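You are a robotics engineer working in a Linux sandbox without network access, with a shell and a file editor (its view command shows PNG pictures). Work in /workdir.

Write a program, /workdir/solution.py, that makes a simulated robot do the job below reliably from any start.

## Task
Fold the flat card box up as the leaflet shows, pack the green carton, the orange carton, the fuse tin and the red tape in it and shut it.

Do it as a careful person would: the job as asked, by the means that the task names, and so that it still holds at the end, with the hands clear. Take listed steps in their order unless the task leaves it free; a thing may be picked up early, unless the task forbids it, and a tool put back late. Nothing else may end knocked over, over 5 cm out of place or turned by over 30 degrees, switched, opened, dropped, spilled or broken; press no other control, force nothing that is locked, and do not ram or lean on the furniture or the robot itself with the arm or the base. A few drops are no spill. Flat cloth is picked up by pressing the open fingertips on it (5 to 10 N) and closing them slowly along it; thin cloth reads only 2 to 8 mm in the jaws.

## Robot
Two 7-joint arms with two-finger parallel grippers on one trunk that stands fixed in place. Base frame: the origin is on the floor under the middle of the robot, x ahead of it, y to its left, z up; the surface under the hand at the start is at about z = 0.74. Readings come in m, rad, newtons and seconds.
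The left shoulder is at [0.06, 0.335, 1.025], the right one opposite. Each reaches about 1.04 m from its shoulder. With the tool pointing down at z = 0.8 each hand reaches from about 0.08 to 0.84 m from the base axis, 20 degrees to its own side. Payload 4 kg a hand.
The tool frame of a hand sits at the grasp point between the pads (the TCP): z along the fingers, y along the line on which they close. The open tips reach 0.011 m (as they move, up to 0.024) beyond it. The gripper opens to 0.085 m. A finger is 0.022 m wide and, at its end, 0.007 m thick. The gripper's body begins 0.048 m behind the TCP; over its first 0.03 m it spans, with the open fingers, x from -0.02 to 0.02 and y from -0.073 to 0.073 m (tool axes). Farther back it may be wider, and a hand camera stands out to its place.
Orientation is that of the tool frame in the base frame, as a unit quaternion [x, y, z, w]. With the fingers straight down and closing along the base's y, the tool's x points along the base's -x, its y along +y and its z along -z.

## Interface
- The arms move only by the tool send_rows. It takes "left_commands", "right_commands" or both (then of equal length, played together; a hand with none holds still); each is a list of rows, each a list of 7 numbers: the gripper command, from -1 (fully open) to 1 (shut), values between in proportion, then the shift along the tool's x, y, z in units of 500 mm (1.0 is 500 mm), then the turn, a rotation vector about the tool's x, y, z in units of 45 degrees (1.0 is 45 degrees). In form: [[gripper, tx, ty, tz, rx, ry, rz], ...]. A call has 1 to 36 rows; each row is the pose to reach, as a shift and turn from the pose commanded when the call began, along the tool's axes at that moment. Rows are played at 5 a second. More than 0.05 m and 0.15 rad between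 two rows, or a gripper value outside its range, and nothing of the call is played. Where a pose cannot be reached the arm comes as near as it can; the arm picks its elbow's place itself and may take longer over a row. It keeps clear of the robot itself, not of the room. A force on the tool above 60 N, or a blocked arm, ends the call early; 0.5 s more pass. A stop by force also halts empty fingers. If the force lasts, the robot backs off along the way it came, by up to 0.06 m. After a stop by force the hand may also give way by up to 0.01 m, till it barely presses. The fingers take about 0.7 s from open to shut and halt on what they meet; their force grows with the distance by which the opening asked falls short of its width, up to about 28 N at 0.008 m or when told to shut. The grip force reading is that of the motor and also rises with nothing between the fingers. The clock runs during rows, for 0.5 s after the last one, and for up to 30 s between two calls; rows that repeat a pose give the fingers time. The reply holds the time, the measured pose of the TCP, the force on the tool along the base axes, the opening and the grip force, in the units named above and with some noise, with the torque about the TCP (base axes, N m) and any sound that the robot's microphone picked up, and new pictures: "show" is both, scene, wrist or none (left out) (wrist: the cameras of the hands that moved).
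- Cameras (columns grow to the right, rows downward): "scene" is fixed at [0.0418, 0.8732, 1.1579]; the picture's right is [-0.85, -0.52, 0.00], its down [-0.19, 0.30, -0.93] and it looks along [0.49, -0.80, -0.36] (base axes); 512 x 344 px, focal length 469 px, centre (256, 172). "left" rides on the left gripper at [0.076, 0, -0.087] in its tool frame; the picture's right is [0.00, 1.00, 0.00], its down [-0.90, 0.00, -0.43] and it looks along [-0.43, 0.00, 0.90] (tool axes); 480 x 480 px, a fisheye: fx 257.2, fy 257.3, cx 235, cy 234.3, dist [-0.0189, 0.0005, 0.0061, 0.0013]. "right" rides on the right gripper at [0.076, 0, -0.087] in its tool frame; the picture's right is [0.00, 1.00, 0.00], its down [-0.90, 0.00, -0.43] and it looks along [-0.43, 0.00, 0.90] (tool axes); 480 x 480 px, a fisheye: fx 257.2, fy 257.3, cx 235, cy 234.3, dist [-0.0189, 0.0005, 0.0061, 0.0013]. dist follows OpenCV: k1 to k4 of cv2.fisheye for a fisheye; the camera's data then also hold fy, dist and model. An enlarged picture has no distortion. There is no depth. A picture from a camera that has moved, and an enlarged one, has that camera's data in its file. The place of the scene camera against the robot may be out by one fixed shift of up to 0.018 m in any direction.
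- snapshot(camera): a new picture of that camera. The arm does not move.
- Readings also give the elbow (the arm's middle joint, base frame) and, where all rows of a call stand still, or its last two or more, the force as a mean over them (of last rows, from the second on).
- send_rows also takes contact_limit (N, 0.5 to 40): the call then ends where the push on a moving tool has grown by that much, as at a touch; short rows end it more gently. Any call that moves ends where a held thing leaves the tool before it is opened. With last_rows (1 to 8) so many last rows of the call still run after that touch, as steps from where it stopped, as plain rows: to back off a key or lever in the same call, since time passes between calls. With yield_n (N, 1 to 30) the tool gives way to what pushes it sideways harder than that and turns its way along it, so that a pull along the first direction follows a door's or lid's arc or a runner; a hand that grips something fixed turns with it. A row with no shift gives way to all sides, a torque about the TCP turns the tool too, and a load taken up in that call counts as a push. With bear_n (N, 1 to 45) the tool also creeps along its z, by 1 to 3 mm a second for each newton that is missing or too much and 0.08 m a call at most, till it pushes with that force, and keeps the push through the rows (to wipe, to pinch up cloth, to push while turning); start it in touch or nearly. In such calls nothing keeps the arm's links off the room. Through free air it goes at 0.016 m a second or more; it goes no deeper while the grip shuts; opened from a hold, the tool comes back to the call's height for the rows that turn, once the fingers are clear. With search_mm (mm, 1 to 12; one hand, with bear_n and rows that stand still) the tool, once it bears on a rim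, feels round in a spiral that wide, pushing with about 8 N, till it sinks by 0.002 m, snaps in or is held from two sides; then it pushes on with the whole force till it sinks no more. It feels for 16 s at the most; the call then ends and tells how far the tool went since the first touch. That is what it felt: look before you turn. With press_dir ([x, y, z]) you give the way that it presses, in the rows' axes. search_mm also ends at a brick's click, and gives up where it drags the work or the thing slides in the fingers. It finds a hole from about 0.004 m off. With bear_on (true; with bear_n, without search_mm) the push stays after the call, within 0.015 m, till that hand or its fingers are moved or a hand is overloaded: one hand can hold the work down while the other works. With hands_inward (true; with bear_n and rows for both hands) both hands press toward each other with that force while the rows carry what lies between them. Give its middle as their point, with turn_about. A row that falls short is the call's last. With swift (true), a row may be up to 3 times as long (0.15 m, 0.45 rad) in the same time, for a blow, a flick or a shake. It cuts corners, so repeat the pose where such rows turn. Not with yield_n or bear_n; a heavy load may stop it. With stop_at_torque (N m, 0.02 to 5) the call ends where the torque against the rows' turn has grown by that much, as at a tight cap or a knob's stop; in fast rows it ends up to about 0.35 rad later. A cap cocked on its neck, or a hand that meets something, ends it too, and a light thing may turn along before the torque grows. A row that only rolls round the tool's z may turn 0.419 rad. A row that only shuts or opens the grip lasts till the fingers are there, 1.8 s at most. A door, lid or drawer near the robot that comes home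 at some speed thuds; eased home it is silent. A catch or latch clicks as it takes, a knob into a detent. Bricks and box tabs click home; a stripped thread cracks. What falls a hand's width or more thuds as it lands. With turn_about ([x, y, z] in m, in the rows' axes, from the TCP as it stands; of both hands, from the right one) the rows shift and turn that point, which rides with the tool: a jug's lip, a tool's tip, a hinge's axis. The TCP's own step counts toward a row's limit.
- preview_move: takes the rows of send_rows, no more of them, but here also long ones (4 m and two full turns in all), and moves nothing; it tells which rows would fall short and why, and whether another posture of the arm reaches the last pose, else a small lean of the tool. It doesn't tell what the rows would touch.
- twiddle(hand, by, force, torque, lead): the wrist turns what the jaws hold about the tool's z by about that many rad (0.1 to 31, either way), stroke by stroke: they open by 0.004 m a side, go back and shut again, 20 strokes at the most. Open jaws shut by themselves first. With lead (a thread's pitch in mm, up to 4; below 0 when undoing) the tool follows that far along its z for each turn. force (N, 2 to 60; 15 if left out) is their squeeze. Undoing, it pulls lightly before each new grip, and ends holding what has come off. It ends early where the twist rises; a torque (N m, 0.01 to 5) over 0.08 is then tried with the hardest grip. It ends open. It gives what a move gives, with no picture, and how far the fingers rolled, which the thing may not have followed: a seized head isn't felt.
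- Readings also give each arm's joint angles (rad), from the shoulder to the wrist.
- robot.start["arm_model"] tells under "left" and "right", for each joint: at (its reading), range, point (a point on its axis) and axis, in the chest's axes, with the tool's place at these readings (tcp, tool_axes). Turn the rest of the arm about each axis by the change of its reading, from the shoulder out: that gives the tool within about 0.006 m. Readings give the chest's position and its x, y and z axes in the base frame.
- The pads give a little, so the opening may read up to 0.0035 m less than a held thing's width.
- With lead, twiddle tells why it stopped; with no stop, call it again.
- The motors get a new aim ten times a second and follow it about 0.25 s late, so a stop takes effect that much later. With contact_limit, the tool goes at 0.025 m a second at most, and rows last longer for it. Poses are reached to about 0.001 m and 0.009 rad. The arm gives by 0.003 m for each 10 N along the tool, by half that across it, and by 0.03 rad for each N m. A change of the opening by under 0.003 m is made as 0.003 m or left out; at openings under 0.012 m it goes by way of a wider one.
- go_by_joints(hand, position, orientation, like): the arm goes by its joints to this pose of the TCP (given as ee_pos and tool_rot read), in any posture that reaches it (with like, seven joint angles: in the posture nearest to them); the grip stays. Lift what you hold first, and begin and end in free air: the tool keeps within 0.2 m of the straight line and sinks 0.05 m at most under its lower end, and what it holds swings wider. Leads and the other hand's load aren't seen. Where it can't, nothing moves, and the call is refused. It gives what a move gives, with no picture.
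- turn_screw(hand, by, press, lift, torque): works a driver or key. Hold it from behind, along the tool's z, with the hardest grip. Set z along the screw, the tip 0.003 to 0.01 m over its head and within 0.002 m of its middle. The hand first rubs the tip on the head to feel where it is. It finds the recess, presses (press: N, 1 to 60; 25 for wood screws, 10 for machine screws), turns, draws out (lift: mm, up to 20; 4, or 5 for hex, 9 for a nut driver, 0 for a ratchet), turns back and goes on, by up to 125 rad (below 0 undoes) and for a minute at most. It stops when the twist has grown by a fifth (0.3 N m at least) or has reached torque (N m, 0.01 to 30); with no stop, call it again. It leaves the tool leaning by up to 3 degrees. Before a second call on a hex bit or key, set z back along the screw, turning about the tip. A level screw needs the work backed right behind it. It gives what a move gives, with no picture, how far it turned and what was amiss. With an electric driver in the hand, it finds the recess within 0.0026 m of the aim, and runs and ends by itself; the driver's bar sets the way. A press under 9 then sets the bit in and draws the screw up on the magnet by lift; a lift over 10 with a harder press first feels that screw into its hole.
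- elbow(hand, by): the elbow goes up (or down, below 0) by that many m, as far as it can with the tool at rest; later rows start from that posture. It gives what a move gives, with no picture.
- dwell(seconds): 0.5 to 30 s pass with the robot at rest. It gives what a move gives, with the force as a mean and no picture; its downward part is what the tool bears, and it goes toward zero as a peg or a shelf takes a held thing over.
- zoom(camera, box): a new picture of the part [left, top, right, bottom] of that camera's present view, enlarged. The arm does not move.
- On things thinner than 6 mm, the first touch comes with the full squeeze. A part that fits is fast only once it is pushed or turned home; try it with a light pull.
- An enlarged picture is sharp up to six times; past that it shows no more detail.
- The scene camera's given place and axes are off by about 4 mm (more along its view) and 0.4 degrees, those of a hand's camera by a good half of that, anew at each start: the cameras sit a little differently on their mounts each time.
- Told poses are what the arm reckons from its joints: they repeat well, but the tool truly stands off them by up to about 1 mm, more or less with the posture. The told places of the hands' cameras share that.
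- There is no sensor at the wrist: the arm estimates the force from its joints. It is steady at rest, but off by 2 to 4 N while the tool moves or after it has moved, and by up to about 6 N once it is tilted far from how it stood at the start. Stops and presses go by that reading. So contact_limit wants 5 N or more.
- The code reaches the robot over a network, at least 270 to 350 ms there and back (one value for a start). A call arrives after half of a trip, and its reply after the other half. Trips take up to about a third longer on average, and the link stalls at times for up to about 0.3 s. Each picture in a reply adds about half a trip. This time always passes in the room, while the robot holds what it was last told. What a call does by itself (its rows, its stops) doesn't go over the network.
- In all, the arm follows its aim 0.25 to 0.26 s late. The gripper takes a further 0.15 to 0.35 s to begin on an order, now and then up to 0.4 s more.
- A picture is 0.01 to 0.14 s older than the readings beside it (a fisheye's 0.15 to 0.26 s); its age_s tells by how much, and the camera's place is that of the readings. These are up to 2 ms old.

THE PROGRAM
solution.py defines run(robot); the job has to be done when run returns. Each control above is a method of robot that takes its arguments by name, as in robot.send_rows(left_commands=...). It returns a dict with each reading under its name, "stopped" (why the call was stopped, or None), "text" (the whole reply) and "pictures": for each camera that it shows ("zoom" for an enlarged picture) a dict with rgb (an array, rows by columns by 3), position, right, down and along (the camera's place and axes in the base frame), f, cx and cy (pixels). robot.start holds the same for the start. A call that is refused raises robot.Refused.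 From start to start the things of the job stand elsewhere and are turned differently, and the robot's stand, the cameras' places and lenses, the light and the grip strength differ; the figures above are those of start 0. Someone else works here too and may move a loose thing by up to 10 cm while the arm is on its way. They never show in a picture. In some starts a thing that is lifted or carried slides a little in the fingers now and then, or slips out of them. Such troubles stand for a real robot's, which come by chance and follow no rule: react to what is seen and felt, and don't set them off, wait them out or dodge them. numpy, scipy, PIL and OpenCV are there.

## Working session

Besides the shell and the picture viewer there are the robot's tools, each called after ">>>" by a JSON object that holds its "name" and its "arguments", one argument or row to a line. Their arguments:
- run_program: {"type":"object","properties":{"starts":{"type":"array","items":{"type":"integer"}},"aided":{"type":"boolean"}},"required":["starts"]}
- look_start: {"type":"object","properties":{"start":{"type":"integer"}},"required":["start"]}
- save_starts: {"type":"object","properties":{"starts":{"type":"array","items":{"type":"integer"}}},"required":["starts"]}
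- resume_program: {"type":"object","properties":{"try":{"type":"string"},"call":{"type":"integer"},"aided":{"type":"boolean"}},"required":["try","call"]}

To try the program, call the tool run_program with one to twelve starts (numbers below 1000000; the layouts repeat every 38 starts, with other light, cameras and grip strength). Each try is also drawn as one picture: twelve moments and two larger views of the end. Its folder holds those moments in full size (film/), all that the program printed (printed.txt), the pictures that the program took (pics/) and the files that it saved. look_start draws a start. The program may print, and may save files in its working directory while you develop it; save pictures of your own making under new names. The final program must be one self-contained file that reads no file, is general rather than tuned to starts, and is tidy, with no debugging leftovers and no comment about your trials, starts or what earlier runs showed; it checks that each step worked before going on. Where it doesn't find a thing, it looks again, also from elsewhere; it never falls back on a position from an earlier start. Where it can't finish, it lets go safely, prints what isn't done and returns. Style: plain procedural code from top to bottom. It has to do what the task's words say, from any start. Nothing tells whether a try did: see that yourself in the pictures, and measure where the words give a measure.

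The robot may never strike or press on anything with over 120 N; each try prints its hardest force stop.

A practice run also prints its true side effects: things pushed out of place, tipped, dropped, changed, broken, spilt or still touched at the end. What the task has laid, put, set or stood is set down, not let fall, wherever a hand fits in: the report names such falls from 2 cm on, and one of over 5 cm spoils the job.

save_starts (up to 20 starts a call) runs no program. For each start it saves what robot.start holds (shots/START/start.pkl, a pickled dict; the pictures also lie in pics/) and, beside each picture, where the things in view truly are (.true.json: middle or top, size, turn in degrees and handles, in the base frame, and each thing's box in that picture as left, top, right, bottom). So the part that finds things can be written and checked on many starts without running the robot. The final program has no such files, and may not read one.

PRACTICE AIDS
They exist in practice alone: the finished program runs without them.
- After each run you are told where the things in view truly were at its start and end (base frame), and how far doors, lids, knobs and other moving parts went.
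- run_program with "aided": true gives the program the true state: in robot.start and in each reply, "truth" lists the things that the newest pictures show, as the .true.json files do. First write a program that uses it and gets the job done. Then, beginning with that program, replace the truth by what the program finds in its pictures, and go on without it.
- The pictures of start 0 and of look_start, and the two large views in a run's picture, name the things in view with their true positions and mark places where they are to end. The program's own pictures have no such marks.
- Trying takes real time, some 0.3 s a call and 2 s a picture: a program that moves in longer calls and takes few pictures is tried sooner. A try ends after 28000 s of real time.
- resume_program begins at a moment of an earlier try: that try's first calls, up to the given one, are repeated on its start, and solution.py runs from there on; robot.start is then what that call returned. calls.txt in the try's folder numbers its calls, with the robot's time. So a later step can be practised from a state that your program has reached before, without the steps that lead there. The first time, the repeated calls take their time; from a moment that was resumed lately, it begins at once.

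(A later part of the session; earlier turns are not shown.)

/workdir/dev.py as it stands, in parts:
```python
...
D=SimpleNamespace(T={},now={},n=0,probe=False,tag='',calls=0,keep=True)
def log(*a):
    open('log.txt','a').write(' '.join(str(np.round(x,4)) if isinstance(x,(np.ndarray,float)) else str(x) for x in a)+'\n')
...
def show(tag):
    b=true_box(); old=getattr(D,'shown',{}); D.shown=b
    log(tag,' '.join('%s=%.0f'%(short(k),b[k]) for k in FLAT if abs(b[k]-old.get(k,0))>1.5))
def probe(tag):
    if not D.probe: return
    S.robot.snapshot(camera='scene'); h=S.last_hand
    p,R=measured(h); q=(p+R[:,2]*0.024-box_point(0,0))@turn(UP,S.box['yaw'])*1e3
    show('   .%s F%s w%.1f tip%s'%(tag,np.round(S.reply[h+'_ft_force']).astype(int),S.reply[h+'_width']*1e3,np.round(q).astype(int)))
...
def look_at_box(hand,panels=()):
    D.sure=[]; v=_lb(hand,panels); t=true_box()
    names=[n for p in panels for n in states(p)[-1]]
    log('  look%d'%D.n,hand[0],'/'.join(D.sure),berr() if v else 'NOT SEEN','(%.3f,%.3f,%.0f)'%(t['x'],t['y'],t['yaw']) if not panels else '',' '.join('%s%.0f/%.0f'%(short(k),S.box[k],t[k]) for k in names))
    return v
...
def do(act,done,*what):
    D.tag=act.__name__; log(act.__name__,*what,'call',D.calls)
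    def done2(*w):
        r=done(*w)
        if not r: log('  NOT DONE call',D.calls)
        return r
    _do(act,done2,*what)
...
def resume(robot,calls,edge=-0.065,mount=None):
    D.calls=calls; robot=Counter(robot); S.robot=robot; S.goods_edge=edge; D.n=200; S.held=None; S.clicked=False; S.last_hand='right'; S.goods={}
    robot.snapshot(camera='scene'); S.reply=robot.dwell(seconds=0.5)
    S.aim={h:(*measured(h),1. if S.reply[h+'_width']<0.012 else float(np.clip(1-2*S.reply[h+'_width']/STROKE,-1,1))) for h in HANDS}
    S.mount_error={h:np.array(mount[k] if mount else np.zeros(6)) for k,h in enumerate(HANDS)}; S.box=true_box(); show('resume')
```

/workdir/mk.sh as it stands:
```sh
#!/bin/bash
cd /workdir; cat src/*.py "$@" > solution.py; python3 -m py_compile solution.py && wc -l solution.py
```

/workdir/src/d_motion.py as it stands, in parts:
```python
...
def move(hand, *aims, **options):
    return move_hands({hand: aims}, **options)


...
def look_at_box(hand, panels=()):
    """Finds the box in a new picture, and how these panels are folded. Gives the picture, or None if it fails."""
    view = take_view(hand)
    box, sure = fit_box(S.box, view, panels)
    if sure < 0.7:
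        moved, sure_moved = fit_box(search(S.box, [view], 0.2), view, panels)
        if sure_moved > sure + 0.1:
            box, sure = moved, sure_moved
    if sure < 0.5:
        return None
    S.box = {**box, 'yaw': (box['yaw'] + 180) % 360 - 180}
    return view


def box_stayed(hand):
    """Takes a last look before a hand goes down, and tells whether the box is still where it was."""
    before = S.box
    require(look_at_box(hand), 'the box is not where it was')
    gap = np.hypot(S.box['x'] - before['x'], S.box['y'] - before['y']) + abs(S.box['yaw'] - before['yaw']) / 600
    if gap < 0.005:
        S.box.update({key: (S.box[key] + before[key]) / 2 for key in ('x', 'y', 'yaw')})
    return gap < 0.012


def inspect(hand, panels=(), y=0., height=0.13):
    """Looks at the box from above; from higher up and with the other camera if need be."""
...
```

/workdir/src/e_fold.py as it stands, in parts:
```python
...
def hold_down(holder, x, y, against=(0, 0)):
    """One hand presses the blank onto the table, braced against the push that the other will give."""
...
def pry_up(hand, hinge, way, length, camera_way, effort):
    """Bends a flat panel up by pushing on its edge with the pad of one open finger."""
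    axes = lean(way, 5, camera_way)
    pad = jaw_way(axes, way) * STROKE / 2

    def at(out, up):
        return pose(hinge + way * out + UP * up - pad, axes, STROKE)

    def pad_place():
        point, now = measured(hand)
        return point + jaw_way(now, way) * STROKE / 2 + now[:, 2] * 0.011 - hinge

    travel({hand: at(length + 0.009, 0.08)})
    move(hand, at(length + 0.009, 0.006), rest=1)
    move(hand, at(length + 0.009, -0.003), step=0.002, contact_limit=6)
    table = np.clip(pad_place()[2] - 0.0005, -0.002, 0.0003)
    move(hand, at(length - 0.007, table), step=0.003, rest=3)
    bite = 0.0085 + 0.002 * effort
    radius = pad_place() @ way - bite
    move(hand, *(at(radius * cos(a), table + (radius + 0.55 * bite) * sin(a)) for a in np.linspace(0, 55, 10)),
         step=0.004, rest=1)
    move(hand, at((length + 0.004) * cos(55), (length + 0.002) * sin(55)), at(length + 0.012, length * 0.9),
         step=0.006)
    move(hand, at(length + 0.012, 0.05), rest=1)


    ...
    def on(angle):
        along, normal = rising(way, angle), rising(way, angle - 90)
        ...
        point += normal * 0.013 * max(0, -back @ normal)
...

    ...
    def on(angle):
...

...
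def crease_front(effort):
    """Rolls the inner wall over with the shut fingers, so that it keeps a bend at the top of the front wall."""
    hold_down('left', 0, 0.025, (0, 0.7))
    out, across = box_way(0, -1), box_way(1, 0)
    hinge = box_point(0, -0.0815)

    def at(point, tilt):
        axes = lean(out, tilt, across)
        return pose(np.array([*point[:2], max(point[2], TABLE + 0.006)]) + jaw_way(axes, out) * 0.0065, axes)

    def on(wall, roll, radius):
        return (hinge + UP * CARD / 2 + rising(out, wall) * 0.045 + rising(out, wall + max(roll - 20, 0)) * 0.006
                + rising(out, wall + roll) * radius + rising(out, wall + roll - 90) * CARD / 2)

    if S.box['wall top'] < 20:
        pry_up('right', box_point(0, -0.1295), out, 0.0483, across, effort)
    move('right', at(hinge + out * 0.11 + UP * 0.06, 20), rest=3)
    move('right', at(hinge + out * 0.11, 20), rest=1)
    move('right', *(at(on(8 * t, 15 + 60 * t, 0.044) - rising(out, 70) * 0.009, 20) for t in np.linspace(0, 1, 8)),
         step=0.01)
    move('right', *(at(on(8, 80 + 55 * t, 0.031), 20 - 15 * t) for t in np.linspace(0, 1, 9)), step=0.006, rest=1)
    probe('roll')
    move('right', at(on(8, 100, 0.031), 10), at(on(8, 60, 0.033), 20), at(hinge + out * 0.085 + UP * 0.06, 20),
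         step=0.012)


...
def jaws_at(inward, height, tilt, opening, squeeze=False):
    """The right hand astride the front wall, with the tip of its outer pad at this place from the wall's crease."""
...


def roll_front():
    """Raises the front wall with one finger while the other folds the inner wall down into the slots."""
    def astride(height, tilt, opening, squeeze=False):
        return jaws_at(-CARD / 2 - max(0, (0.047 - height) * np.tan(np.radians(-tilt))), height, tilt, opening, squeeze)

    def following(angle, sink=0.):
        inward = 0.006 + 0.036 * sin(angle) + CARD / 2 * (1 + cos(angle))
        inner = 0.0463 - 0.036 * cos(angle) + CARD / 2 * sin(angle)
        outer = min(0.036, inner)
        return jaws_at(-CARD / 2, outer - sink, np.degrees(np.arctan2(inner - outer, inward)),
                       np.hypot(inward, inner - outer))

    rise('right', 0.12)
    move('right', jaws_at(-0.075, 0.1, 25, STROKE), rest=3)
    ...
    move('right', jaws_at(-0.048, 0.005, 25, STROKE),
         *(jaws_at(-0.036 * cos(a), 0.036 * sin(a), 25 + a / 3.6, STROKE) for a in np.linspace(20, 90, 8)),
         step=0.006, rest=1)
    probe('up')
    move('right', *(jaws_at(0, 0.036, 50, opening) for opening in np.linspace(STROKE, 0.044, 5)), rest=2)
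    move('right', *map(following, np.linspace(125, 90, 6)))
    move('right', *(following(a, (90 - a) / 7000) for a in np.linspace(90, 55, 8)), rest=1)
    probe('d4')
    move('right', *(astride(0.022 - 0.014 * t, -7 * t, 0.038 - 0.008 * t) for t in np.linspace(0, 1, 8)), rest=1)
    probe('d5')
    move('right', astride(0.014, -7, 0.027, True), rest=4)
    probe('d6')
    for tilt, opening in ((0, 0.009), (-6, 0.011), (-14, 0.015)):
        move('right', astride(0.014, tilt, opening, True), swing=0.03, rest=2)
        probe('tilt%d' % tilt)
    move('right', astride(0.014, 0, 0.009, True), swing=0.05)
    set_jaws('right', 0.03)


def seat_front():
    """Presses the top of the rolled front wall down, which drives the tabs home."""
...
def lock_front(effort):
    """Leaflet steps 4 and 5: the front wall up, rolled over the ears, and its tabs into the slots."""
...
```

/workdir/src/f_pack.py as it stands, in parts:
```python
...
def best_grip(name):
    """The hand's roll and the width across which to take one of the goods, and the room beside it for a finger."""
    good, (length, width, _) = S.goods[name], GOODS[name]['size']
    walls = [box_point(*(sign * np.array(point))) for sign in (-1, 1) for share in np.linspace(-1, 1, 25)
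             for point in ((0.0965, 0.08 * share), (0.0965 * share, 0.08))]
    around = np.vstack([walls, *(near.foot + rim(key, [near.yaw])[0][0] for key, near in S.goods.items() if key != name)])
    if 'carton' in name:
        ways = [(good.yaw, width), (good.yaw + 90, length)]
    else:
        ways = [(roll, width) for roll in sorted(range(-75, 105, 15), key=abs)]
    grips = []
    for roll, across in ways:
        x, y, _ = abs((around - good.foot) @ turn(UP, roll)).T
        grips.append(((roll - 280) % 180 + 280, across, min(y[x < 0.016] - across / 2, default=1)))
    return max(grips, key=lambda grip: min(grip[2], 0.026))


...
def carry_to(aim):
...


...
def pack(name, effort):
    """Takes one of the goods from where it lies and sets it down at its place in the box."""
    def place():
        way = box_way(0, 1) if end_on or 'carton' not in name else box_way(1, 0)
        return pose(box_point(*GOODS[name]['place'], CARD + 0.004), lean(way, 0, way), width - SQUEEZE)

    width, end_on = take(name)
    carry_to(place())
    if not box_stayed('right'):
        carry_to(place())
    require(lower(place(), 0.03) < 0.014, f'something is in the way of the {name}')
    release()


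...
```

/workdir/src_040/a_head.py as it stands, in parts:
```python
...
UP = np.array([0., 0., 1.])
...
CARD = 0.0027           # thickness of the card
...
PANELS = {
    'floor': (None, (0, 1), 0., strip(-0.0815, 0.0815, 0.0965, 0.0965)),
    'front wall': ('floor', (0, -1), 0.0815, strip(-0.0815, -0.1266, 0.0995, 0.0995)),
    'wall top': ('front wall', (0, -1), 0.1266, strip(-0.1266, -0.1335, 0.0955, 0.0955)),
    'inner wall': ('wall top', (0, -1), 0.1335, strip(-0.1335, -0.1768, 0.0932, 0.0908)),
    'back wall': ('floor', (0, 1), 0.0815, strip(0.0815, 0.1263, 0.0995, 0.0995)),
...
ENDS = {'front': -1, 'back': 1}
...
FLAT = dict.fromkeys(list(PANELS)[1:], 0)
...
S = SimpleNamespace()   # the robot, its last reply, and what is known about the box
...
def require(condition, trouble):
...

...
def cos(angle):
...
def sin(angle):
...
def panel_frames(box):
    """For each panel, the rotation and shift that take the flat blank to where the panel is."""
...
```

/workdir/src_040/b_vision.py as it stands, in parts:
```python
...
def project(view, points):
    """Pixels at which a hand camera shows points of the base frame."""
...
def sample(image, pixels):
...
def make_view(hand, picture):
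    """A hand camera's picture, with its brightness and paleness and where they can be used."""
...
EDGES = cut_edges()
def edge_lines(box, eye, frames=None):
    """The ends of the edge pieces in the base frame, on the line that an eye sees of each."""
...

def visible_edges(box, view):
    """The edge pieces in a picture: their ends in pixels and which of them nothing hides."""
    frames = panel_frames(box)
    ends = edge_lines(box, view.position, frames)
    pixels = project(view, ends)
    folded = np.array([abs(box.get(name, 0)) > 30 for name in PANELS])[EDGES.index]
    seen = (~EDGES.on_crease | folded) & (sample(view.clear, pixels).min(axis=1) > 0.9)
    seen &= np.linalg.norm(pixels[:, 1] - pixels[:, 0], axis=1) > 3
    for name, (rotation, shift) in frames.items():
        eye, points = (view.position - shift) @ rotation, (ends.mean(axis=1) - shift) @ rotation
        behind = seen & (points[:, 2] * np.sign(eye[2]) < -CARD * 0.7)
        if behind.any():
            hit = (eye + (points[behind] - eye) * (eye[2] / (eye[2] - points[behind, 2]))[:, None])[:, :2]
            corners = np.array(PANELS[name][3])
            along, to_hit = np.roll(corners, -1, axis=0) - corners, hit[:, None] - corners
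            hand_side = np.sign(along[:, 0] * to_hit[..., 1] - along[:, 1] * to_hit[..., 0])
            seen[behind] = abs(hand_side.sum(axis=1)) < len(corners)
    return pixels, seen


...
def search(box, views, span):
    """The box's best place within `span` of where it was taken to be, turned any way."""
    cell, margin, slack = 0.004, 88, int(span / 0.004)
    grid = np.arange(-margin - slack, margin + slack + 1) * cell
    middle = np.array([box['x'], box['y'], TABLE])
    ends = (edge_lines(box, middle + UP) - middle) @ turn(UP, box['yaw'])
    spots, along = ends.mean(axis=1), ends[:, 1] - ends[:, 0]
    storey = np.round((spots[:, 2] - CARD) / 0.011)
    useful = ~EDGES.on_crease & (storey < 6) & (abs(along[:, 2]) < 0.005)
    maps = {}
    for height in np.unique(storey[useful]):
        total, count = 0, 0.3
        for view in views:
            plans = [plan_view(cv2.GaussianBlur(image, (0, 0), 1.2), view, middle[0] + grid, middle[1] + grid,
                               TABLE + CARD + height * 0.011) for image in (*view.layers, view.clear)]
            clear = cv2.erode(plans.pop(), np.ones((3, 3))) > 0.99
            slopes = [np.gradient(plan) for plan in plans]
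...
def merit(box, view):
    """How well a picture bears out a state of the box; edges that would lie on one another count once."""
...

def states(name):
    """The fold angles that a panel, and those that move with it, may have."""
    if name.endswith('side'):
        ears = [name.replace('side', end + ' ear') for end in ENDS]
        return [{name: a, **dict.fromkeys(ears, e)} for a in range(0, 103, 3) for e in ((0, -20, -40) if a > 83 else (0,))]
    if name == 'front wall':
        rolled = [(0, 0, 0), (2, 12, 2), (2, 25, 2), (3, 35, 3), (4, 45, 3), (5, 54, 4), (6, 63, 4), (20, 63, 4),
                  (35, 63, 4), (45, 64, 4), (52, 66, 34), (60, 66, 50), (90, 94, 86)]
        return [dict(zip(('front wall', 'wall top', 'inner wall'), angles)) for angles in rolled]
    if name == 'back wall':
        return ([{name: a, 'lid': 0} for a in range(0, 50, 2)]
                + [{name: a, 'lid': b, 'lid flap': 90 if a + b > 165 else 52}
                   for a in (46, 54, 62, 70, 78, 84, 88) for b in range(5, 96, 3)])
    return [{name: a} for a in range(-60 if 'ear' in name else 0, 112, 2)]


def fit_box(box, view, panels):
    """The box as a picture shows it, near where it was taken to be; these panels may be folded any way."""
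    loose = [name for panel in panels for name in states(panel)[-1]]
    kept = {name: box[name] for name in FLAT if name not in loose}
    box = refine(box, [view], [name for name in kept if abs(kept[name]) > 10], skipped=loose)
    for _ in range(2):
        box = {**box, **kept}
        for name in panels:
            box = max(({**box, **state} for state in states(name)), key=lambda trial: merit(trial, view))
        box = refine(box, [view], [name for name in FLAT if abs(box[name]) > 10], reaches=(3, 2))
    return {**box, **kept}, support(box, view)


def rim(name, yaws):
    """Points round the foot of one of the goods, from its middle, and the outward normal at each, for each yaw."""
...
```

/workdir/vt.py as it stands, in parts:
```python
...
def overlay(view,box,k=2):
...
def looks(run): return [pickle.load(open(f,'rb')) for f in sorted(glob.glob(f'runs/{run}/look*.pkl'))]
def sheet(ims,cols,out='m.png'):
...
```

```bash
cd /workdir && cat vt.py t12.py x1.py x_res.py
```

```text
import pickle,json,time,sys,glob
exec(open('src/a_head.py').read()+open('src/b_vision.py').read())
from PIL import Image,ImageDraw
def shot(s):
    d=pickle.load(open(f'shots/{s}/start.pkl','rb')); T={}
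    for c in ('scene','right','left'):
        t=json.load(open(f'shots/{s}/pics/000_{c}.true.json'))
        T.update({x['name'].replace('flat card box ',''):x for x in (t if isinstance(t,list) else t['things'])})
    return d,T
def true_box(T):
    b=T['flat card box']; x,y=b['centre'][:2]; yaw=b['yaw']
    if all(k in T for k in ('left side','right side','front wall','back wall')):
        p=[np.array(T[k]['pivot']) for k in ('left side','right side','front wall','back wall')]
        x,y=np.mean(p+[b['centre']],0)[:2]; e=unit(p[1]-p[0]); f=unit(p[3]-p[2]); yaw=np.degrees(np.arctan2(e[1]-f[0],e[0]+f[1]))
    return dict(x=x,y=y,yaw=yaw,**{k:T[k]['now'] for k in PANELS if k in T and 'now' in T[k]})
def overlay(view,box,k=2):
    im=Image.fromarray(np.clip(view.rgb-8,0,255).astype(np.uint8)).resize((480*k,480*k),Image.BICUBIC); D=ImageDraw.Draw(im)
    px,seen=visible_edges(box,view); c=contrast(view,px[seen],[-1,0,1])[0].max(axis=1)
    for (a,b),v in zip(px[seen],c):
        D.line([*((a*.8+b*.2+.5)*k),*((a*.2+b*.8+.5)*k)],fill=(0,255,0) if v>.2 else (0,128,255) if v>.12 else (255,0,0))
    return im

def looks(run): return [pickle.load(open(f,'rb')) for f in sorted(glob.glob(f'runs/{run}/look*.pkl'))]
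def sheet(ims,cols,out='m.png'):
    w,h=ims[0].size; M=Image.new('RGB',(w*cols,h*((len(ims)+cols-1)//cols)))
    for k,i in enumerate(ims): M.paste(i,((k%cols)*w,(k//cols)*h))
    M.save(out)
def calib(L):
    S.mount_error={h:np.zeros(6) for h in HANDS}
    views=[make_view(l['hand'],l['pic']) for l in L if l['tag']=='cal']; t=L[0]['truth']
    b=refine(dict(t,x=t['x']+.003,y=t['y']-.003),views,calibrate=True)
    return b,t,views
def err(b,t): return '%.1f,%.1f,%.1f'%((b['x']-t['x'])*1e3,(b['y']-t['y'])*1e3,b['yaw']-t['yaw'])
RUNS=['036_start0','038_start13','038_start17','038_start33']
from vt import *
rng=np.random.default_rng(int(sys.argv[1])); R=[]
for r in sys.argv[2:]:
    for n,l in enumerate(looks(r),1):
        if n<9 or l['tag']=='shut_lid' or l['prior'] is None: continue
        t=l['truth']; p=l['prior']
        if max(abs(t[k]-p[k]) for k in FLAT)>20 or np.hypot(t['x']-p['x'],t['y']-p['y'])>.01: continue
        S.mount_error=l['mount']; v=make_view(l['hand'],l['pic'])
        b0,s0=fit_box(p,v,())
        a=rng.uniform(0,360); d=rng.uniform(.015,.1); q=dict(p,x=p['x']+d*cos(a),y=p['y']+d*sin(a),yaw=p['yaw']+rng.choice([0,1])*rng.uniform(-30,30))
        b1,s1=fit_box(q,v,()); b2,s2=fit_box(search(q,[v],.2),v,())
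        e=lambda b:np.hypot(b['x']-t['x'],b['y']-t['y'])*1e3+abs((b['yaw']-t['yaw']+180)%360-180)
        R.append((s0,s1,e(b1),s2,e(b2)))
        if e(b2)>6 or (e(b1)>6 and s1>.5): print(r[4:],n,l['tag'],'true %.2f local %.2f e%.0f search %.2f e%.0f'%R[-1])
R=np.array(R); print(len(R),'true',np.sort(R[:,0])[:4].round(2),'false local',np.sort(R[R[:,2]>6,1])[::-1][:6].round(2),np.median(R[R[:,2]>6,1]).round(2))
def place_box(): pass
def box_stayed(hand): return True
def inspect(hand,*a):
    hover('right',box_point(0,0,.15)); return take_view('right')
def fold_box():
    S.box.update(yaw=0,x=np.clip(S.box['x'],.42,.55))
def shut_lid(effort): pass
def lid_shut(): return True
def run(robot):
    resume(robot,48,-0.071)
    try:
        for s in PLAN[2:16]: do(*s)
    except Failed as e: log('GAVE UP',e)
```

```bash
cd /workdir && python3 - <<'E'
import re
p='src/b_vision.py'; s=open(p).read()
s=s.replace('''def visible_edges(box, view):
    """The edge pieces in a picture: their ends in pixels and which of them nothing hides."""
    frames = panel_frames(box)
    ends = edge_lines(box, view.position, frames)
    pixels = project(view, ends)
    folded = np.array([abs(box.get(name, 0)) > 30 for name in PANELS])[EDGES.index]
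    seen = (~EDGES.on_crease | folded) & (sample(view.clear, pixels).min(axis=1) > 0.9)
''','''def sharp_edges(box):
    """Which edge pieces stand out: the cut ones and those on a folded crease."""
    return ~EDGES.on_crease | np.array([abs(box.get(name, 0)) > 30 for name in PANELS])[EDGES.index]


def visible_edges(box, view):
    """The edge pieces in a picture: their ends in pixels and which of them nothing hides."""
    frames = panel_frames(box)
    ends = edge_lines(box, view.position, frames)
    pixels = project(view, ends)
    seen = sharp_edges(box) & (sample(view.clear, pixels).min(axis=1) > 0.9)
''')
s=s.replace("useful = ~EDGES.on_crease & (storey < 6) & (abs(along[:, 2]) < 0.005)","useful = sharp_edges(box) & (storey < 11) & (abs(along[:, 2]) < 0.01)")
open(p,'w').write(s)
E
cat > t12.py <<'E'
from vt import *
from multiprocessing import Pool
def one(a):
    r,n,l,seed=a; rng=np.random.default_rng(seed+n)
    t=l['truth']; p=l['prior']
    S.mount_error=l['mount']; v=make_view(l['hand'],l['pic'])
    b0,s0=fit_box(p,v,())
    if s0<0.3: return None
    a=rng.uniform(0,360); d=rng.uniform(.015,.1); q=dict(p,x=p['x']+d*cos(a),y=p['y']+d*sin(a),yaw=p['yaw']+rng.choice([0,1])*rng.uniform(-30,30))
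    b1,s1=fit_box(q,v,()); t0=time.time(); b2,s2=fit_box(search(q,[v],.2),v,()); t0=time.time()-t0
    e=lambda b:np.hypot(b['x']-t['x'],b['y']-t['y'])*1e3+abs((b['yaw']-t['yaw']+180)%360-180)
    return r[4:],n,l['tag'],(s0,s1,e(b1),s2,e(b2),t0)
J=[]
for r in sys.argv[2:]:
    for n,l in enumerate(looks(r),1):
        if n<9 or l['prior'] is None: continue
        t=l['truth']; p=l['prior']
        if max(abs(t[k]-p[k]) for k in FLAT)>20 or np.hypot(t['x']-p['x'],t['y']-p['y'])>.01: continue
        J.append((r,n,l,int(sys.argv[1])))
O=[o for o in Pool(4).map(one,J) if o]
for o in O:
    if o[3][4]>6 or (o[3][2]>6 and o[3][1]>.55): print(*o[:3],'true %.2f local %.2f e%.0f search %.2f e%.0f'%o[3][:5])
R=np.array([o[3] for o in O]); print(len(R),'true',np.sort(R[:,0])[:8].round(2),'false local',np.sort(R[R[:,2]>6,1])[::-1][:6].round(2),np.median(R[R[:,2]>6,1]).round(2),'t',R[:,5].max())
E
nproc; time OMP_NUM_THREADS=1 python3 t12.py 1 040_start1 040_start5 040_start10 040_start22
```

```text
2
start1 37 pack true 0.85 local 0.65 e21 search 0.31 e188
start1 41 pack true 0.84 local 0.40 e47 search 0.60 e118
start1 44 pack true 0.83 local 0.09 e97 search 0.34 e191
start5 33 fold_flap true 0.93 local 0.10 e88 search 0.93 e7
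start5 40 pack true 0.89 local 0.12 e111 search 0.38 e309
start5 41 pack true 0.89 local 0.39 e56 search 0.46 e119
start5 43 pack true 0.76 local 0.34 e62 search 0.50 e259
start10 42 pack true 0.56 local 0.49 e14 search 0.24 e334
start10 43 pack true 0.65 local 0.15 e59 search 0.23 e119
start10 45 pack true 0.54 local 0.53 e2 search 0.17 e359
start10 46 pack true 0.75 local 0.35 e80 search 0.45 e498
start22 38 pack true 0.81 local 0.43 e63 search 0.27 e347
start22 39 pack true 0.70 local 0.32 e78 search 0.53 e110
start22 41 pack true 0.67 local 0.18 e50 search 0.26 e459
start22 44 pack true 0.40 local 0.20 e57 search 0.25 e434
113 true [0.4  0.54 0.56 0.59 0.65 0.65 0.67 0.69] false local [0.65 0.49 0.45 0.43 0.43 0.4 ] 0.18 t 3.8731460571289062
real	1m34.199s
user	2m51.711s
sys	0m5.436s
```

```bash
cd /workdir && cat > t13.py <<'E'
from vt import *
ims=[]
for r,n in [a.split(':') for a in sys.argv[1:]]:
    l=looks(r)[int(n)-1]; S.mount_error=l['mount']; v=make_view(l['hand'],l['pic'])
    b,s=fit_box(l['prior'],v,()); ims.append(overlay(v,b,1)); print(r,n,s,v.position.round(3))
sheet(ims,3)
E
python3 t13.py 040_start1:37 040_start1:41 040_start1:44 040_start5:40 040_start22:39 040_start5:26
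```

```text
040_start1 37 0.84636027 [ 0.563 -0.248  0.931]
040_start1 41 0.8356096 [0.628 0.07  0.909]
040_start1 44 0.82596827 [ 0.548 -0.264  0.923]
040_start5 40 0.8909091 [ 0.661 -0.353  0.928]
040_start22 39 0.7010118 [0.622 0.112 0.912]
040_start5 26 0.89850265 [0.518 0.081 0.985]
```

View /workdir/m.png

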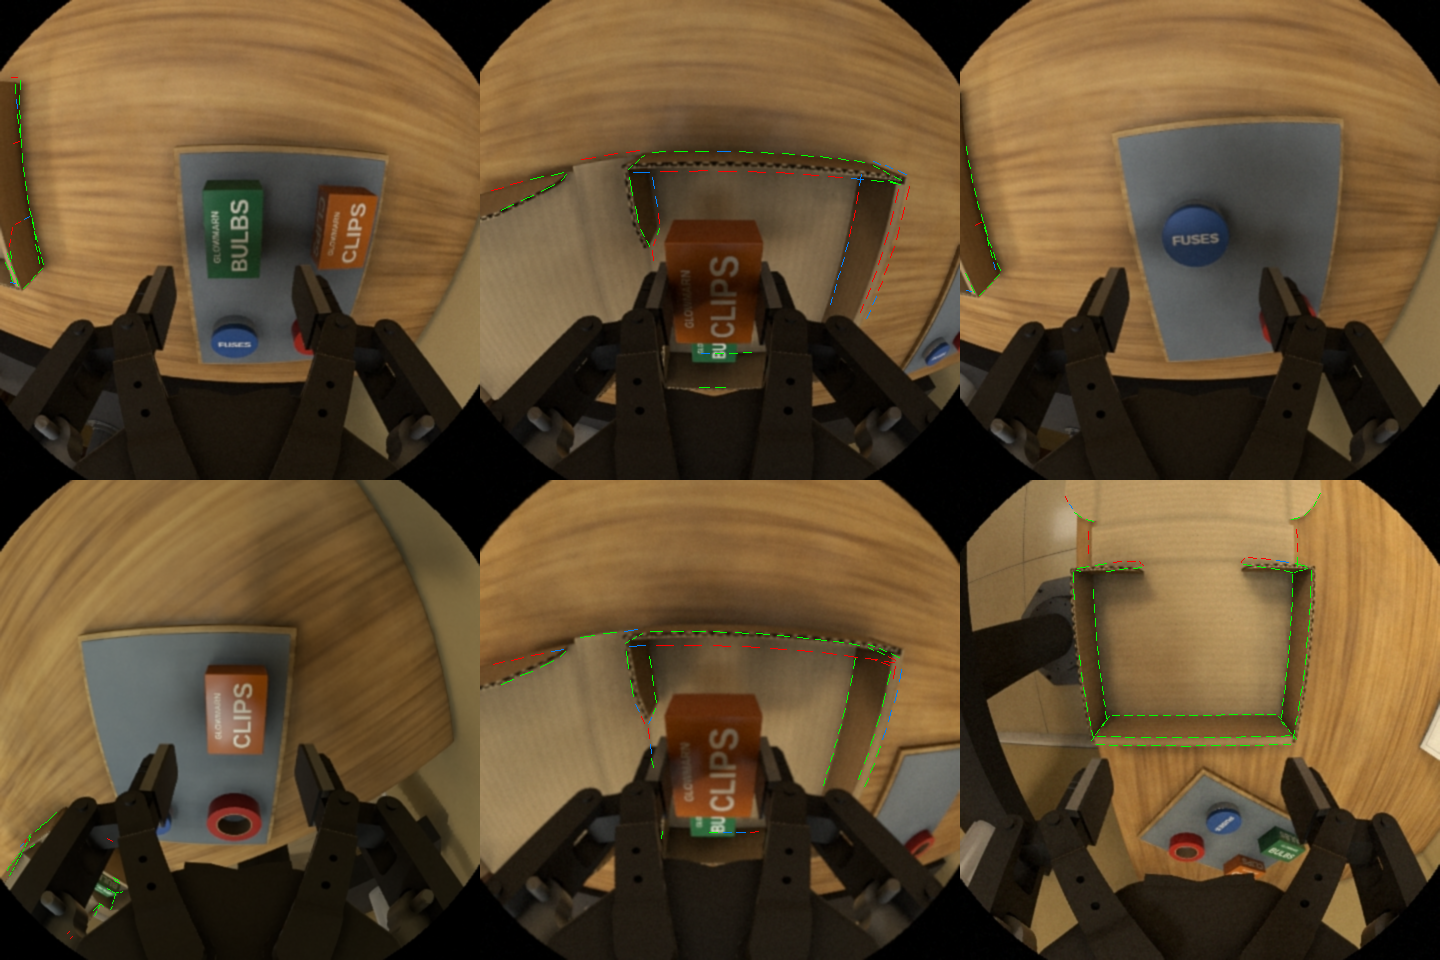

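```bash
cd /workdir && python3 - <<'E'
def sub(p,*pairs):
    s=open(p).read()
    for a,b in pairs:
        assert s.count(a)==1,(p,a,s.count(a)); s=s.replace(a,b)
    open(p,'w').write(s)
sub('src/b_vision.py',
('''def states(name):
    """The fold angles that a panel, and those that move with it, may have."""
    if name.endswith('side'):
        ears = [name.replace('side', end + ' ear') for end in ENDS]
        return [{name: a, **dict.fromkeys(ears, e)} for a in range(0, 103, 3) for e in ((0, -20, -40) if a > 83 else (0,))]
''','''def states(box, name):
    """The fold angles that a panel, and those that move with it, may have after it has been worked on."""
    if name.endswith('side'):
        ears = [name.replace('side', end + ' ear') for end in ENDS]
        return [{name: a, **dict.fromkeys(ears, e)} for a in range(0, 103, 3) for e in (0, -20, -40) if a > 83 or not e]
'''),
("    return [{name: a} for a in range(-60 if 'ear' in name else 0, 112, 2)]","    return [{name: a} for a in range(int(box[name]) - 20 if 'ear' in name else 0, 112, 2)]"),
('''    loose = [name for panel in panels for name in states(panel)[-1]]
''','''    choices = [states(box, name) for name in panels]
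    loose = [name for choice in choices for name in choice[-1]]
'''),
('''        for name in panels:
            box = max(({**box, **state} for state in states(name)), key=lambda trial: merit(trial, view))
''','''        for choice in choices:
            box = max(({**box, **state} for state in choice), key=lambda trial: merit(trial, view))
'''))
sub('src/d_motion.py',
("        if sure_moved > sure + 0.1:","        if sure_moved > max(sure + 0.1, 0.55):"),
("    if sure < 0.5:\n        return None","    if sure < 0.45:\n        return None"))
sub('src/f_pack.py',
('''    if not box_stayed('right'):
        carry_to(place())
''','''    require(box_stayed('right'), 'the box has moved')
'''),
('''    around = np.vstack([walls, *(near.foot + rim(key, [near.yaw])[0][0] for key, near in S.goods.items() if key != name)])
''','''    others = [near.foot + rim(key, [near.yaw])[0][0] for key, near in S.goods.items() if key != name]
    around = np.vstack([walls, *others])
'''))
sub('src/e_fold.py',
("    table = np.clip(pad_place()[2] - 0.0005, -0.002, 0.0003)\n","    table = np.clip(pad_place()[2] - 0.0005, -0.002, 0.0003) - 0.0004 * effort\n"),
('''def roll_front():
    """Raises the front wall with one finger while the other folds the inner wall down into the slots."""
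    def astride(height, tilt, opening, squeeze=False):
        return jaws_at(-CARD / 2 - max(0, (0.047 - height) * np.tan(np.radians(-tilt))), height, tilt, opening, squeeze)

''','''def astride(height, tilt, opening, squeeze=False):
    """As jaws_at, with the outer pad against the standing front wall."""
    return jaws_at(-CARD / 2 - (0.047 - height) * np.tan(np.radians(-tilt)), height, tilt, opening, squeeze)


def roll_front():
    """Raises the front wall with one finger while the other folds the inner wall down inside it."""
'''),
('''    move('right', astride(0.014, -7, 0.027, True), rest=4)
    probe('d6')
    for tilt, opening in ((0, 0.009), (-6, 0.011), (-14, 0.015)):
''','''    move('right', astride(0.014, -7, 0.027, True), rest=4)
    probe('d6')


def pinch_front(effort):
    """Pinches the doubled wall and rocks it, which draws the inner wall's tabs into their slots."""
    for tilt, opening in ((0, 0.009), (-6, 0.011), (-14 - 2 * effort, 0.015)):
'''),
('''    hold_down('left', 0, 0.025, (0, 0.7))
    S.clicked = False
    roll_front()
    if S.clicked:
        seat_front()


def front_locked():
    inspect('right', ['front wall'])
    return abs(S.box['front wall'] - 90) < 8 and S.box['wall top'] + S.box['inner wall'] > 170
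''','''    hold_down('left', 0, 0.025, (0, 0.7))
    standing = front_stands()
    if standing:
        move('right', jaws_at(-0.012, 0.09, 0, 0.036), rest=3)
        require(not move('right', jaws_at(-0.012, 0.014, 0, 0.036), step=0.01, contact_limit=10),
                'the fingers met the front wall from above')
    else:
        S.clicked = False
        roll_front()
    pinch_front(effort)
    if standing or S.clicked:
        seat_front()


def front_stands():
    return abs(S.box['front wall'] - 90) < 8 and S.box['wall top'] + S.box['inner wall'] > 170


def front_locked():
    inspect('right', ['front wall'])
    return front_stands() and S.clicked
'''))
sub('dev.py',("states(p)[-1]","states(S.box,p)[-1]"))
E
cat > x2.py <<'E'
def run(robot):
    resume(robot,147,-0.12,[[0.3,0,5.8,-0.3,0,0],[-0.3,-0.6,5.0,0,0.2,0.1]]); D.probe=True
    try:
        do(lock_front,front_locked); show('end')
    except Failed as e: log('GAVE UP',e)
E
./mk.sh dev.py x2.py; grep -n "goods" runs/040_start10/log.txt | head -3; sed -n 145,150p runs/040_start10/calls.txt
```

```text
1415 solution.py
3:  goods8 O0.92(-0,-1,1;0) R0.88(0,-1,1) G0.81(-0,-1,-3;1) F0.78(-0,1,-4)
49:  goods39 O1.04(-0,1,-2;-0) G0.84(-0,0,-2;-0) F0.82(-1,3,-4)
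55:  goods41 G0.95(-1,2,-3;-0)
145 355.3 s send_rows
146 359.6 s send_rows
147 360.1 s snapshot
148 364.2 s send_rows
149 364.6 s snapshot
150 367.3 s send_rows
```

>>> {"name": "resume_program", "arguments": {
  "try": "040_start10",
  "call": 147,
  "aided": true
}}

```text
start 10: the program ran to its end; ended at 550 s after 93 calls; force stops 0; side effects: none; picture: runs/041_start10/film.png
truly, at the start (base frame, m): flat card box middle [0.431, 0.107, 0.741], turned 38.0 degrees; green carton middle [0.426, -0.366, 0.765], turned -72.0 degrees; flat card box inside top [0.43, 0.108, 0.743], turned 38.0 degrees; orange carton middle [0.346, -0.392, 0.763], turned -72.0 degrees; fuse tin middle [0.39, -0.255, 0.761], turned -162.0 degrees; red tape middle [0.31, -0.281, 0.76], turned -162.0 degrees; flat card box inner wall middle [0.526, -0.016, 0.741], turned to 0.0 degrees (shut 90.0, open 0.0); flat card box wall top middle [0.51, 0.004, 0.741], turned to -0.0 degrees (shut 90.0, open 0.0); small goods board middle [0.367, -0.321, 0.745], turned -162.0 degrees; flat card box front wall middle [0.494, 0.024, 0.741], turned to -0.0 degrees (shut 90.0, open 0.0); flat card box right front ear middle [0.59, 0.095, 0.741], turned to -0.0 degrees (shut 90.0, open 0.0); flat card box left front ear middle [0.402, -0.05, 0.741], turned to -0.0 degrees (shut 90.0, open 0.0); flat card box right side middle [0.525, 0.18, 0.741], turned to 0.0 degrees (shut 90.0, open 0.0); flat card box left side middle [0.336, 0.034, 0.741], turned to 0.0 degrees (shut 90.0, open 0.0); box leaflet middle [0.878, 0.065, 0.873], turned -84.0 degrees; flat card box back wall middle [0.367, 0.19, 0.741], turned to -0.0 degrees (shut 90.0, open 0.0)
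truly, at the end (base frame, m): flat card box middle [0.521, 0.038, 0.742], turned 0.0 degrees; green carton middle [0.426, -0.366, 0.765], turned -72.0 degrees; flat card box inside top [0.521, 0.04, 0.743], turned 0.0 degrees; orange carton middle [0.346, -0.392, 0.763], turned -72.0 degrees; fuse tin middle [0.39, -0.255, 0.761], turned -162.0 degrees; red tape middle [0.31, -0.281, 0.76], turned -162.0 degrees; flat card box wall top middle [0.521, -0.04, 0.787], turned to 89.4 degrees (shut 90.0, open 0.0); flat card box left back ear middle [0.45, 0.119, 0.764], turned to 85.8 degrees (shut 90.0, open 0.0); flat card box right back ear middle [0.593, 0.118, 0.764], turned to 86.0 degrees (shut 90.0, open 0.0); flat card box left side middle [0.425, 0.039, 0.764], turned to 89.9 degrees (shut 90.0, open 0.0); flat card box right side middle [0.618, 0.038, 0.764], turned to 89.8 degrees (shut 90.0, open 0.0); flat card box back wall middle [0.522, 0.143, 0.742], turned to -0.0 degrees (shut 90.0, open 0.0); flat card box inner wall middle [0.521, -0.036, 0.764], turned to 89.7 degrees (shut 90.0, open 0.0); flat card box front wall middle [0.521, -0.043, 0.764], turned to 89.3 degrees (shut 90.0, open 0.0); flat card box lid middle [0.522, 0.242, 0.741], turned to 0.0 degrees (shut 90.0, open 0.0); flat card box left lid wing middle [0.413, 0.245, 0.742], turned to 0.0 degrees (shut 90.0, open 0.0)
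truly, parts that move: flat card box inner wall turns from 90 (shut) to 0 (open) degrees: 0 at the start, 0 to 110.3 on the way, 89.7 at the end; flat card box wall top turns from 90 (shut) to 0 (open) degrees: -0 at the start, -0 to 111.6 on the way, 89.4 at the end; flat card box front wall turns from 90 (shut) to 0 (open) degrees: -0 at the start, -0 to 90.6 on the way, 89.3 at the end; flat card box right front ear turns from 90 (shut) to 0 (open) degrees: -0 at the start, -78.1 to 162.3 on the way, 89.6 at the end; flat card box left front ear turns from 90 (shut) to 0 (open) degrees: -0 at the start, -78.7 to 164.1 on the way, 89.6 at the end; flat card box right side turns from 90 (shut) to 0 (open) degrees: 0 at the start, 0 to 160.7 on the way, 89.8 at the end; flat card box left side turns from 90 (shut) to 0 (open) degrees: 0 at the start, 0 to 160.9 on the way, 89.9 at the end; flat card box back wall turns from 90 (shut) to 0 (open) degrees: -0 at the start, -0 to 2 on the way, -0 at the end
```

```bash
cd /workdir && cut -c1-190 runs/041_start10/log.txt
```

```text
resume WT=57 IW=9 LS=84 LFE=86 LBE=86 RS=82 RFE=86 RBE=86
lock_front call 149
  look201 l 0.77 e(0.7,-2.1,-0.3) (0.510,0.087,1) 
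   .up F[-1 -3  5] w84.8 tip[  1 -46  63] FW=86 WT=61 LFE=90 RFE=92
   .d4 F[-6 -5 20] w48.5 tip[  0 -65  31] FW=80 WT=70 IW=13 LS=88 RS=88 RFE=89
   .d5 F[-5 -4 20] w50.2 tip[  0 -72  17] FW=73 WT=90 IW=20 LS=90 RS=90
   .d6 F[-1 -1  9] w50.2 tip[  0 -72  17] 
   .tilt0 F[0 2 5] w50.2 tip[  0 -76  17] FW=64 WT=92
   .tilt-6 F[0 3 5] w48.5 tip[  0 -78  16] FW=66 WT=73 IW=44
   .tilt-14 F[0 2 4] w45.2 tip[  0 -80  15] FW=69 WT=49 IW=73
  look202 r 0.82 e(-0.5,-0.6,-0.2)  FW3/40 WT35/50 IW3/43
  NOT DONE call 178
  look203 l 0.80 e(0.6,-2.0,-0.3) (0.514,0.090,-2) 
   .up F[-2 -4  0] w85.1 tip[  1 -46  60] FW=85 IW=43
   .d4 F[-1 -2  3] w38.0 tip[  1 -64  21] FW=88 WT=80 IW=53
   .d5 F[0 0 2] w30.0 tip[  1 -72   5] WT=94 IW=64
   .d6 F[-2 -8 -1] w11.9 tip[  0 -78  10] FW=91 WT=70 IW=110
   .tilt0 F[ 2  2 -8] w9.2 tip[  0 -77  10] 
   .tilt-6 F[ 0  3 -4] w9.9 tip[  0 -77  14] 
   .tilt-16 F[ 0  3 -1] w16.8 tip[  0 -81  12] WT=74 IW=106
  look204 r 0.90 e(-0.3,-0.7,-0.1)  FW91/90 WT93/78 IW85/101
  NOT DONE call 207
  look205 r 0.83 e(-0.7,-1.5,-0.2) (0.513,0.090,-2) 
  look206 r 0.90 e(-0.5,-0.8,0.2) (0.521,0.040,-0) 
  look207 l 0.90 e(0.6,-2.8,0.2) (0.521,0.040,-0) 
     > heard: click, click
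   .tilt0 F[0 2 0] w9.6 tip[  0 -77  15] WT=80 IW=100
   .tilt-6 F[-2  0  1] w10.9 tip[  0 -78  15] 
   .tilt-18 F[-1  3  7] w16.8 tip[  0 -81  16] 
  look208 r 0.89 e(-0.7,-0.5,0.2)  FW91/89 WT93/89 IW85/90
end WT=89 IW=90
```

```bash
cd /workdir && ls runs/041_start10/pics | tail -32 | tr '\n' ' '; sed -n 148,180p runs/041_start10/calls.txt | tr '\n' ';'; cat crop.py
```

```text
218_left.json 218_left.png 226_scene.json 226_scene.png 230_scene.json 230_scene.png 232_scene.json 232_scene.png 234_scene.json 234_scene.png 236_scene.json 236_scene.png 238_scene.json 238_scene.png 240_scene.json 240_scene.png 246_right.json 246_right.png 248_right.json 248_right.png 257_right.json 257_right.png 259_left.json 259_left.png 267_scene.json 267_scene.png 269_scene.json 269_scene.png 271_scene.json 271_scene.png 281_right.json 281_right.png 148 360.7 s snapshot;149 362.3 s dwell;150 365.8 s send_rows;151 366.2 s snapshot;152 368.1 s send_rows;153 370.6 s send_rows;154 372.2 s send_rows;155 376.4 s send_rows;156 381.1 s send_rows;157 385.4 s send_rows;158 385.8 s snapshot;159 388.2 s send_rows;160 391.1 s send_rows;161 393.8 s send_rows;162 394.2 s snapshot;163 397.1 s send_rows;164 397.4 s snapshot;165 399.5 s send_rows;166 399.9 s snapshot;167 402.4 s send_rows;168 402.7 s snapshot;169 405.0 s send_rows;170 405.4 s snapshot;171 408.5 s send_rows;172 409.0 s snapshot;173 411.0 s send_rows;174 413.4 s send_rows;175 415.1 s send_rows;176 416.8 s send_rows;177 421.1 s send_rows;178 421.5 s snapshot;179 425.4 s send_rows;180 425.8 s snapshot;import sys
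from PIL import Image,ImageDraw
# crop.py out cols l,t,r,b scale files
out,cols,box,k=sys.argv[1],int(sys.argv[2]),[int(v) for v in sys.argv[3].split(',')],float(sys.argv[4]); fs=sys.argv[5:]
w,h=int((box[2]-box[0])*k),int((box[3]-box[1])*k)
M=Image.new('RGB',(w*cols,h*((len(fs)+cols-1)//cols)))
for n,f in enumerate(fs):
    i=Image.open(f).convert('RGB').crop(box).resize((w,h),Image.BICUBIC); ImageDraw.Draw(i).text((2,2),f.split('/')[-1],fill=(255,255,0)); M.paste(i,((n%cols)*w,(n//cols)*h))
M.save(out)
```

```bash
cd /workdir && ls runs/041_start10/pics | grep scene.png | tr '\n' ' '; python3 - <<'E'
import json,glob,numpy as np
j=json.load(open(sorted(glob.glob('runs/041_start10/pics/*scene.json'))[1])); print({k:j[k] for k in j if k in('position','right','down','along','f','cx','cy')})
p=np.array([0.51,0.02,0.78])-j['position']; print(j['cx']+j['f']*p@j['right']/(p@j['along']),j['cy']+j['f']*p@j['down']/(p@j['along']))
E
```

```text
185_scene.png 196_scene.png 200_scene.png 202_scene.png 204_scene.png 206_scene.png 208_scene.png 210_scene.png 226_scene.png 230_scene.png 232_scene.png 234_scene.png 236_scene.png 238_scene.png 240_scene.png 267_scene.png 269_scene.png 271_scene.png {'position': [0.2171, 0.9171, 1.1036], 'right': [-0.9554, -0.2953, 0.0], 'down': [-0.0963, 0.3117, -0.9453], 'along': [0.2792, -0.9031, -0.3262], 'f': 424.9, 'cx': 256.0, 'cy': 172.0}
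249.6433575068309 171.17650486085302
```

```bash
cd /workdir && P=runs/041_start10/pics; python3 crop.py m.png 3 180,110,320,220 3.2 $P/196_scene.png $P/200_scene.png $P/202_scene.png $P/226_scene.png $P/230_scene.png $P/232_scene.png
```

```text
(no output)
```

View /workdir/m.png

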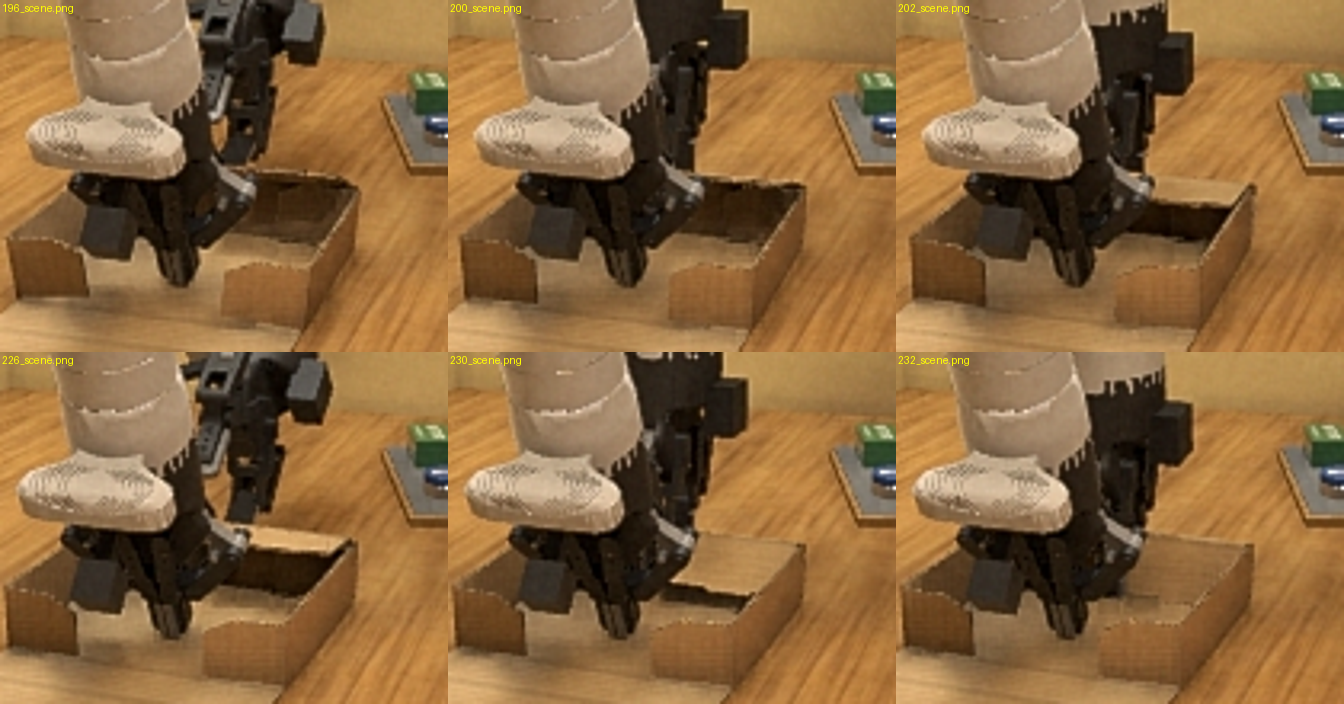

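```bash
cd /workdir && cat > sub.py <<'E'
def sub(p,*pairs):
    s=open(p).read()
    for a,b in pairs:
        assert s.count(a)==1,(p,a,s.count(a)); s=s.replace(a,b)
    open(p,'w').write(s)
E
python3 - <<'E'
from sub import sub
sub('src/e_fold.py',
("        inward = 0.006 + 0.036 * sin(angle)","        inward = 0.006 + 0.03 * sin(angle)"),
("        inner = 0.0463 - 0.036 * cos(angle)","        inner = 0.0463 - 0.03 * cos(angle)"),
("astride(0.022 - 0.014 * t, -7 * t, 0.038 - 0.008 * t)","astride(0.022 - 0.014 * t, -7 * t, 0.033 - 0.004 * t)"))
sub('src/d_motion.py',
('''    if gap < 0.005:
        S.box.update({key: (S.box[key] + before[key]) / 2 for key in ('x', 'y', 'yaw')})
''','''    if gap < 0.005:
        S.box = before
'''))
E
cat > x2.py <<'E'
def run(robot):
    resume(robot,147,-0.12,[[0.3,0,5.8,-0.3,0,0],[-0.3,-0.6,5.0,0,0.2,0.1]]); D.probe=True
    S.box['y']+=ERR
    globals()['box_stayed']=lambda h:True
    try:
        lock_front(0); front_locked(); show('end')
    except Failed as e: log('GAVE UP',e)
E
echo "ERR=0.0025" > e.py; ./mk.sh dev.py e.py x2.py
```

```text
1418 solution.py
```

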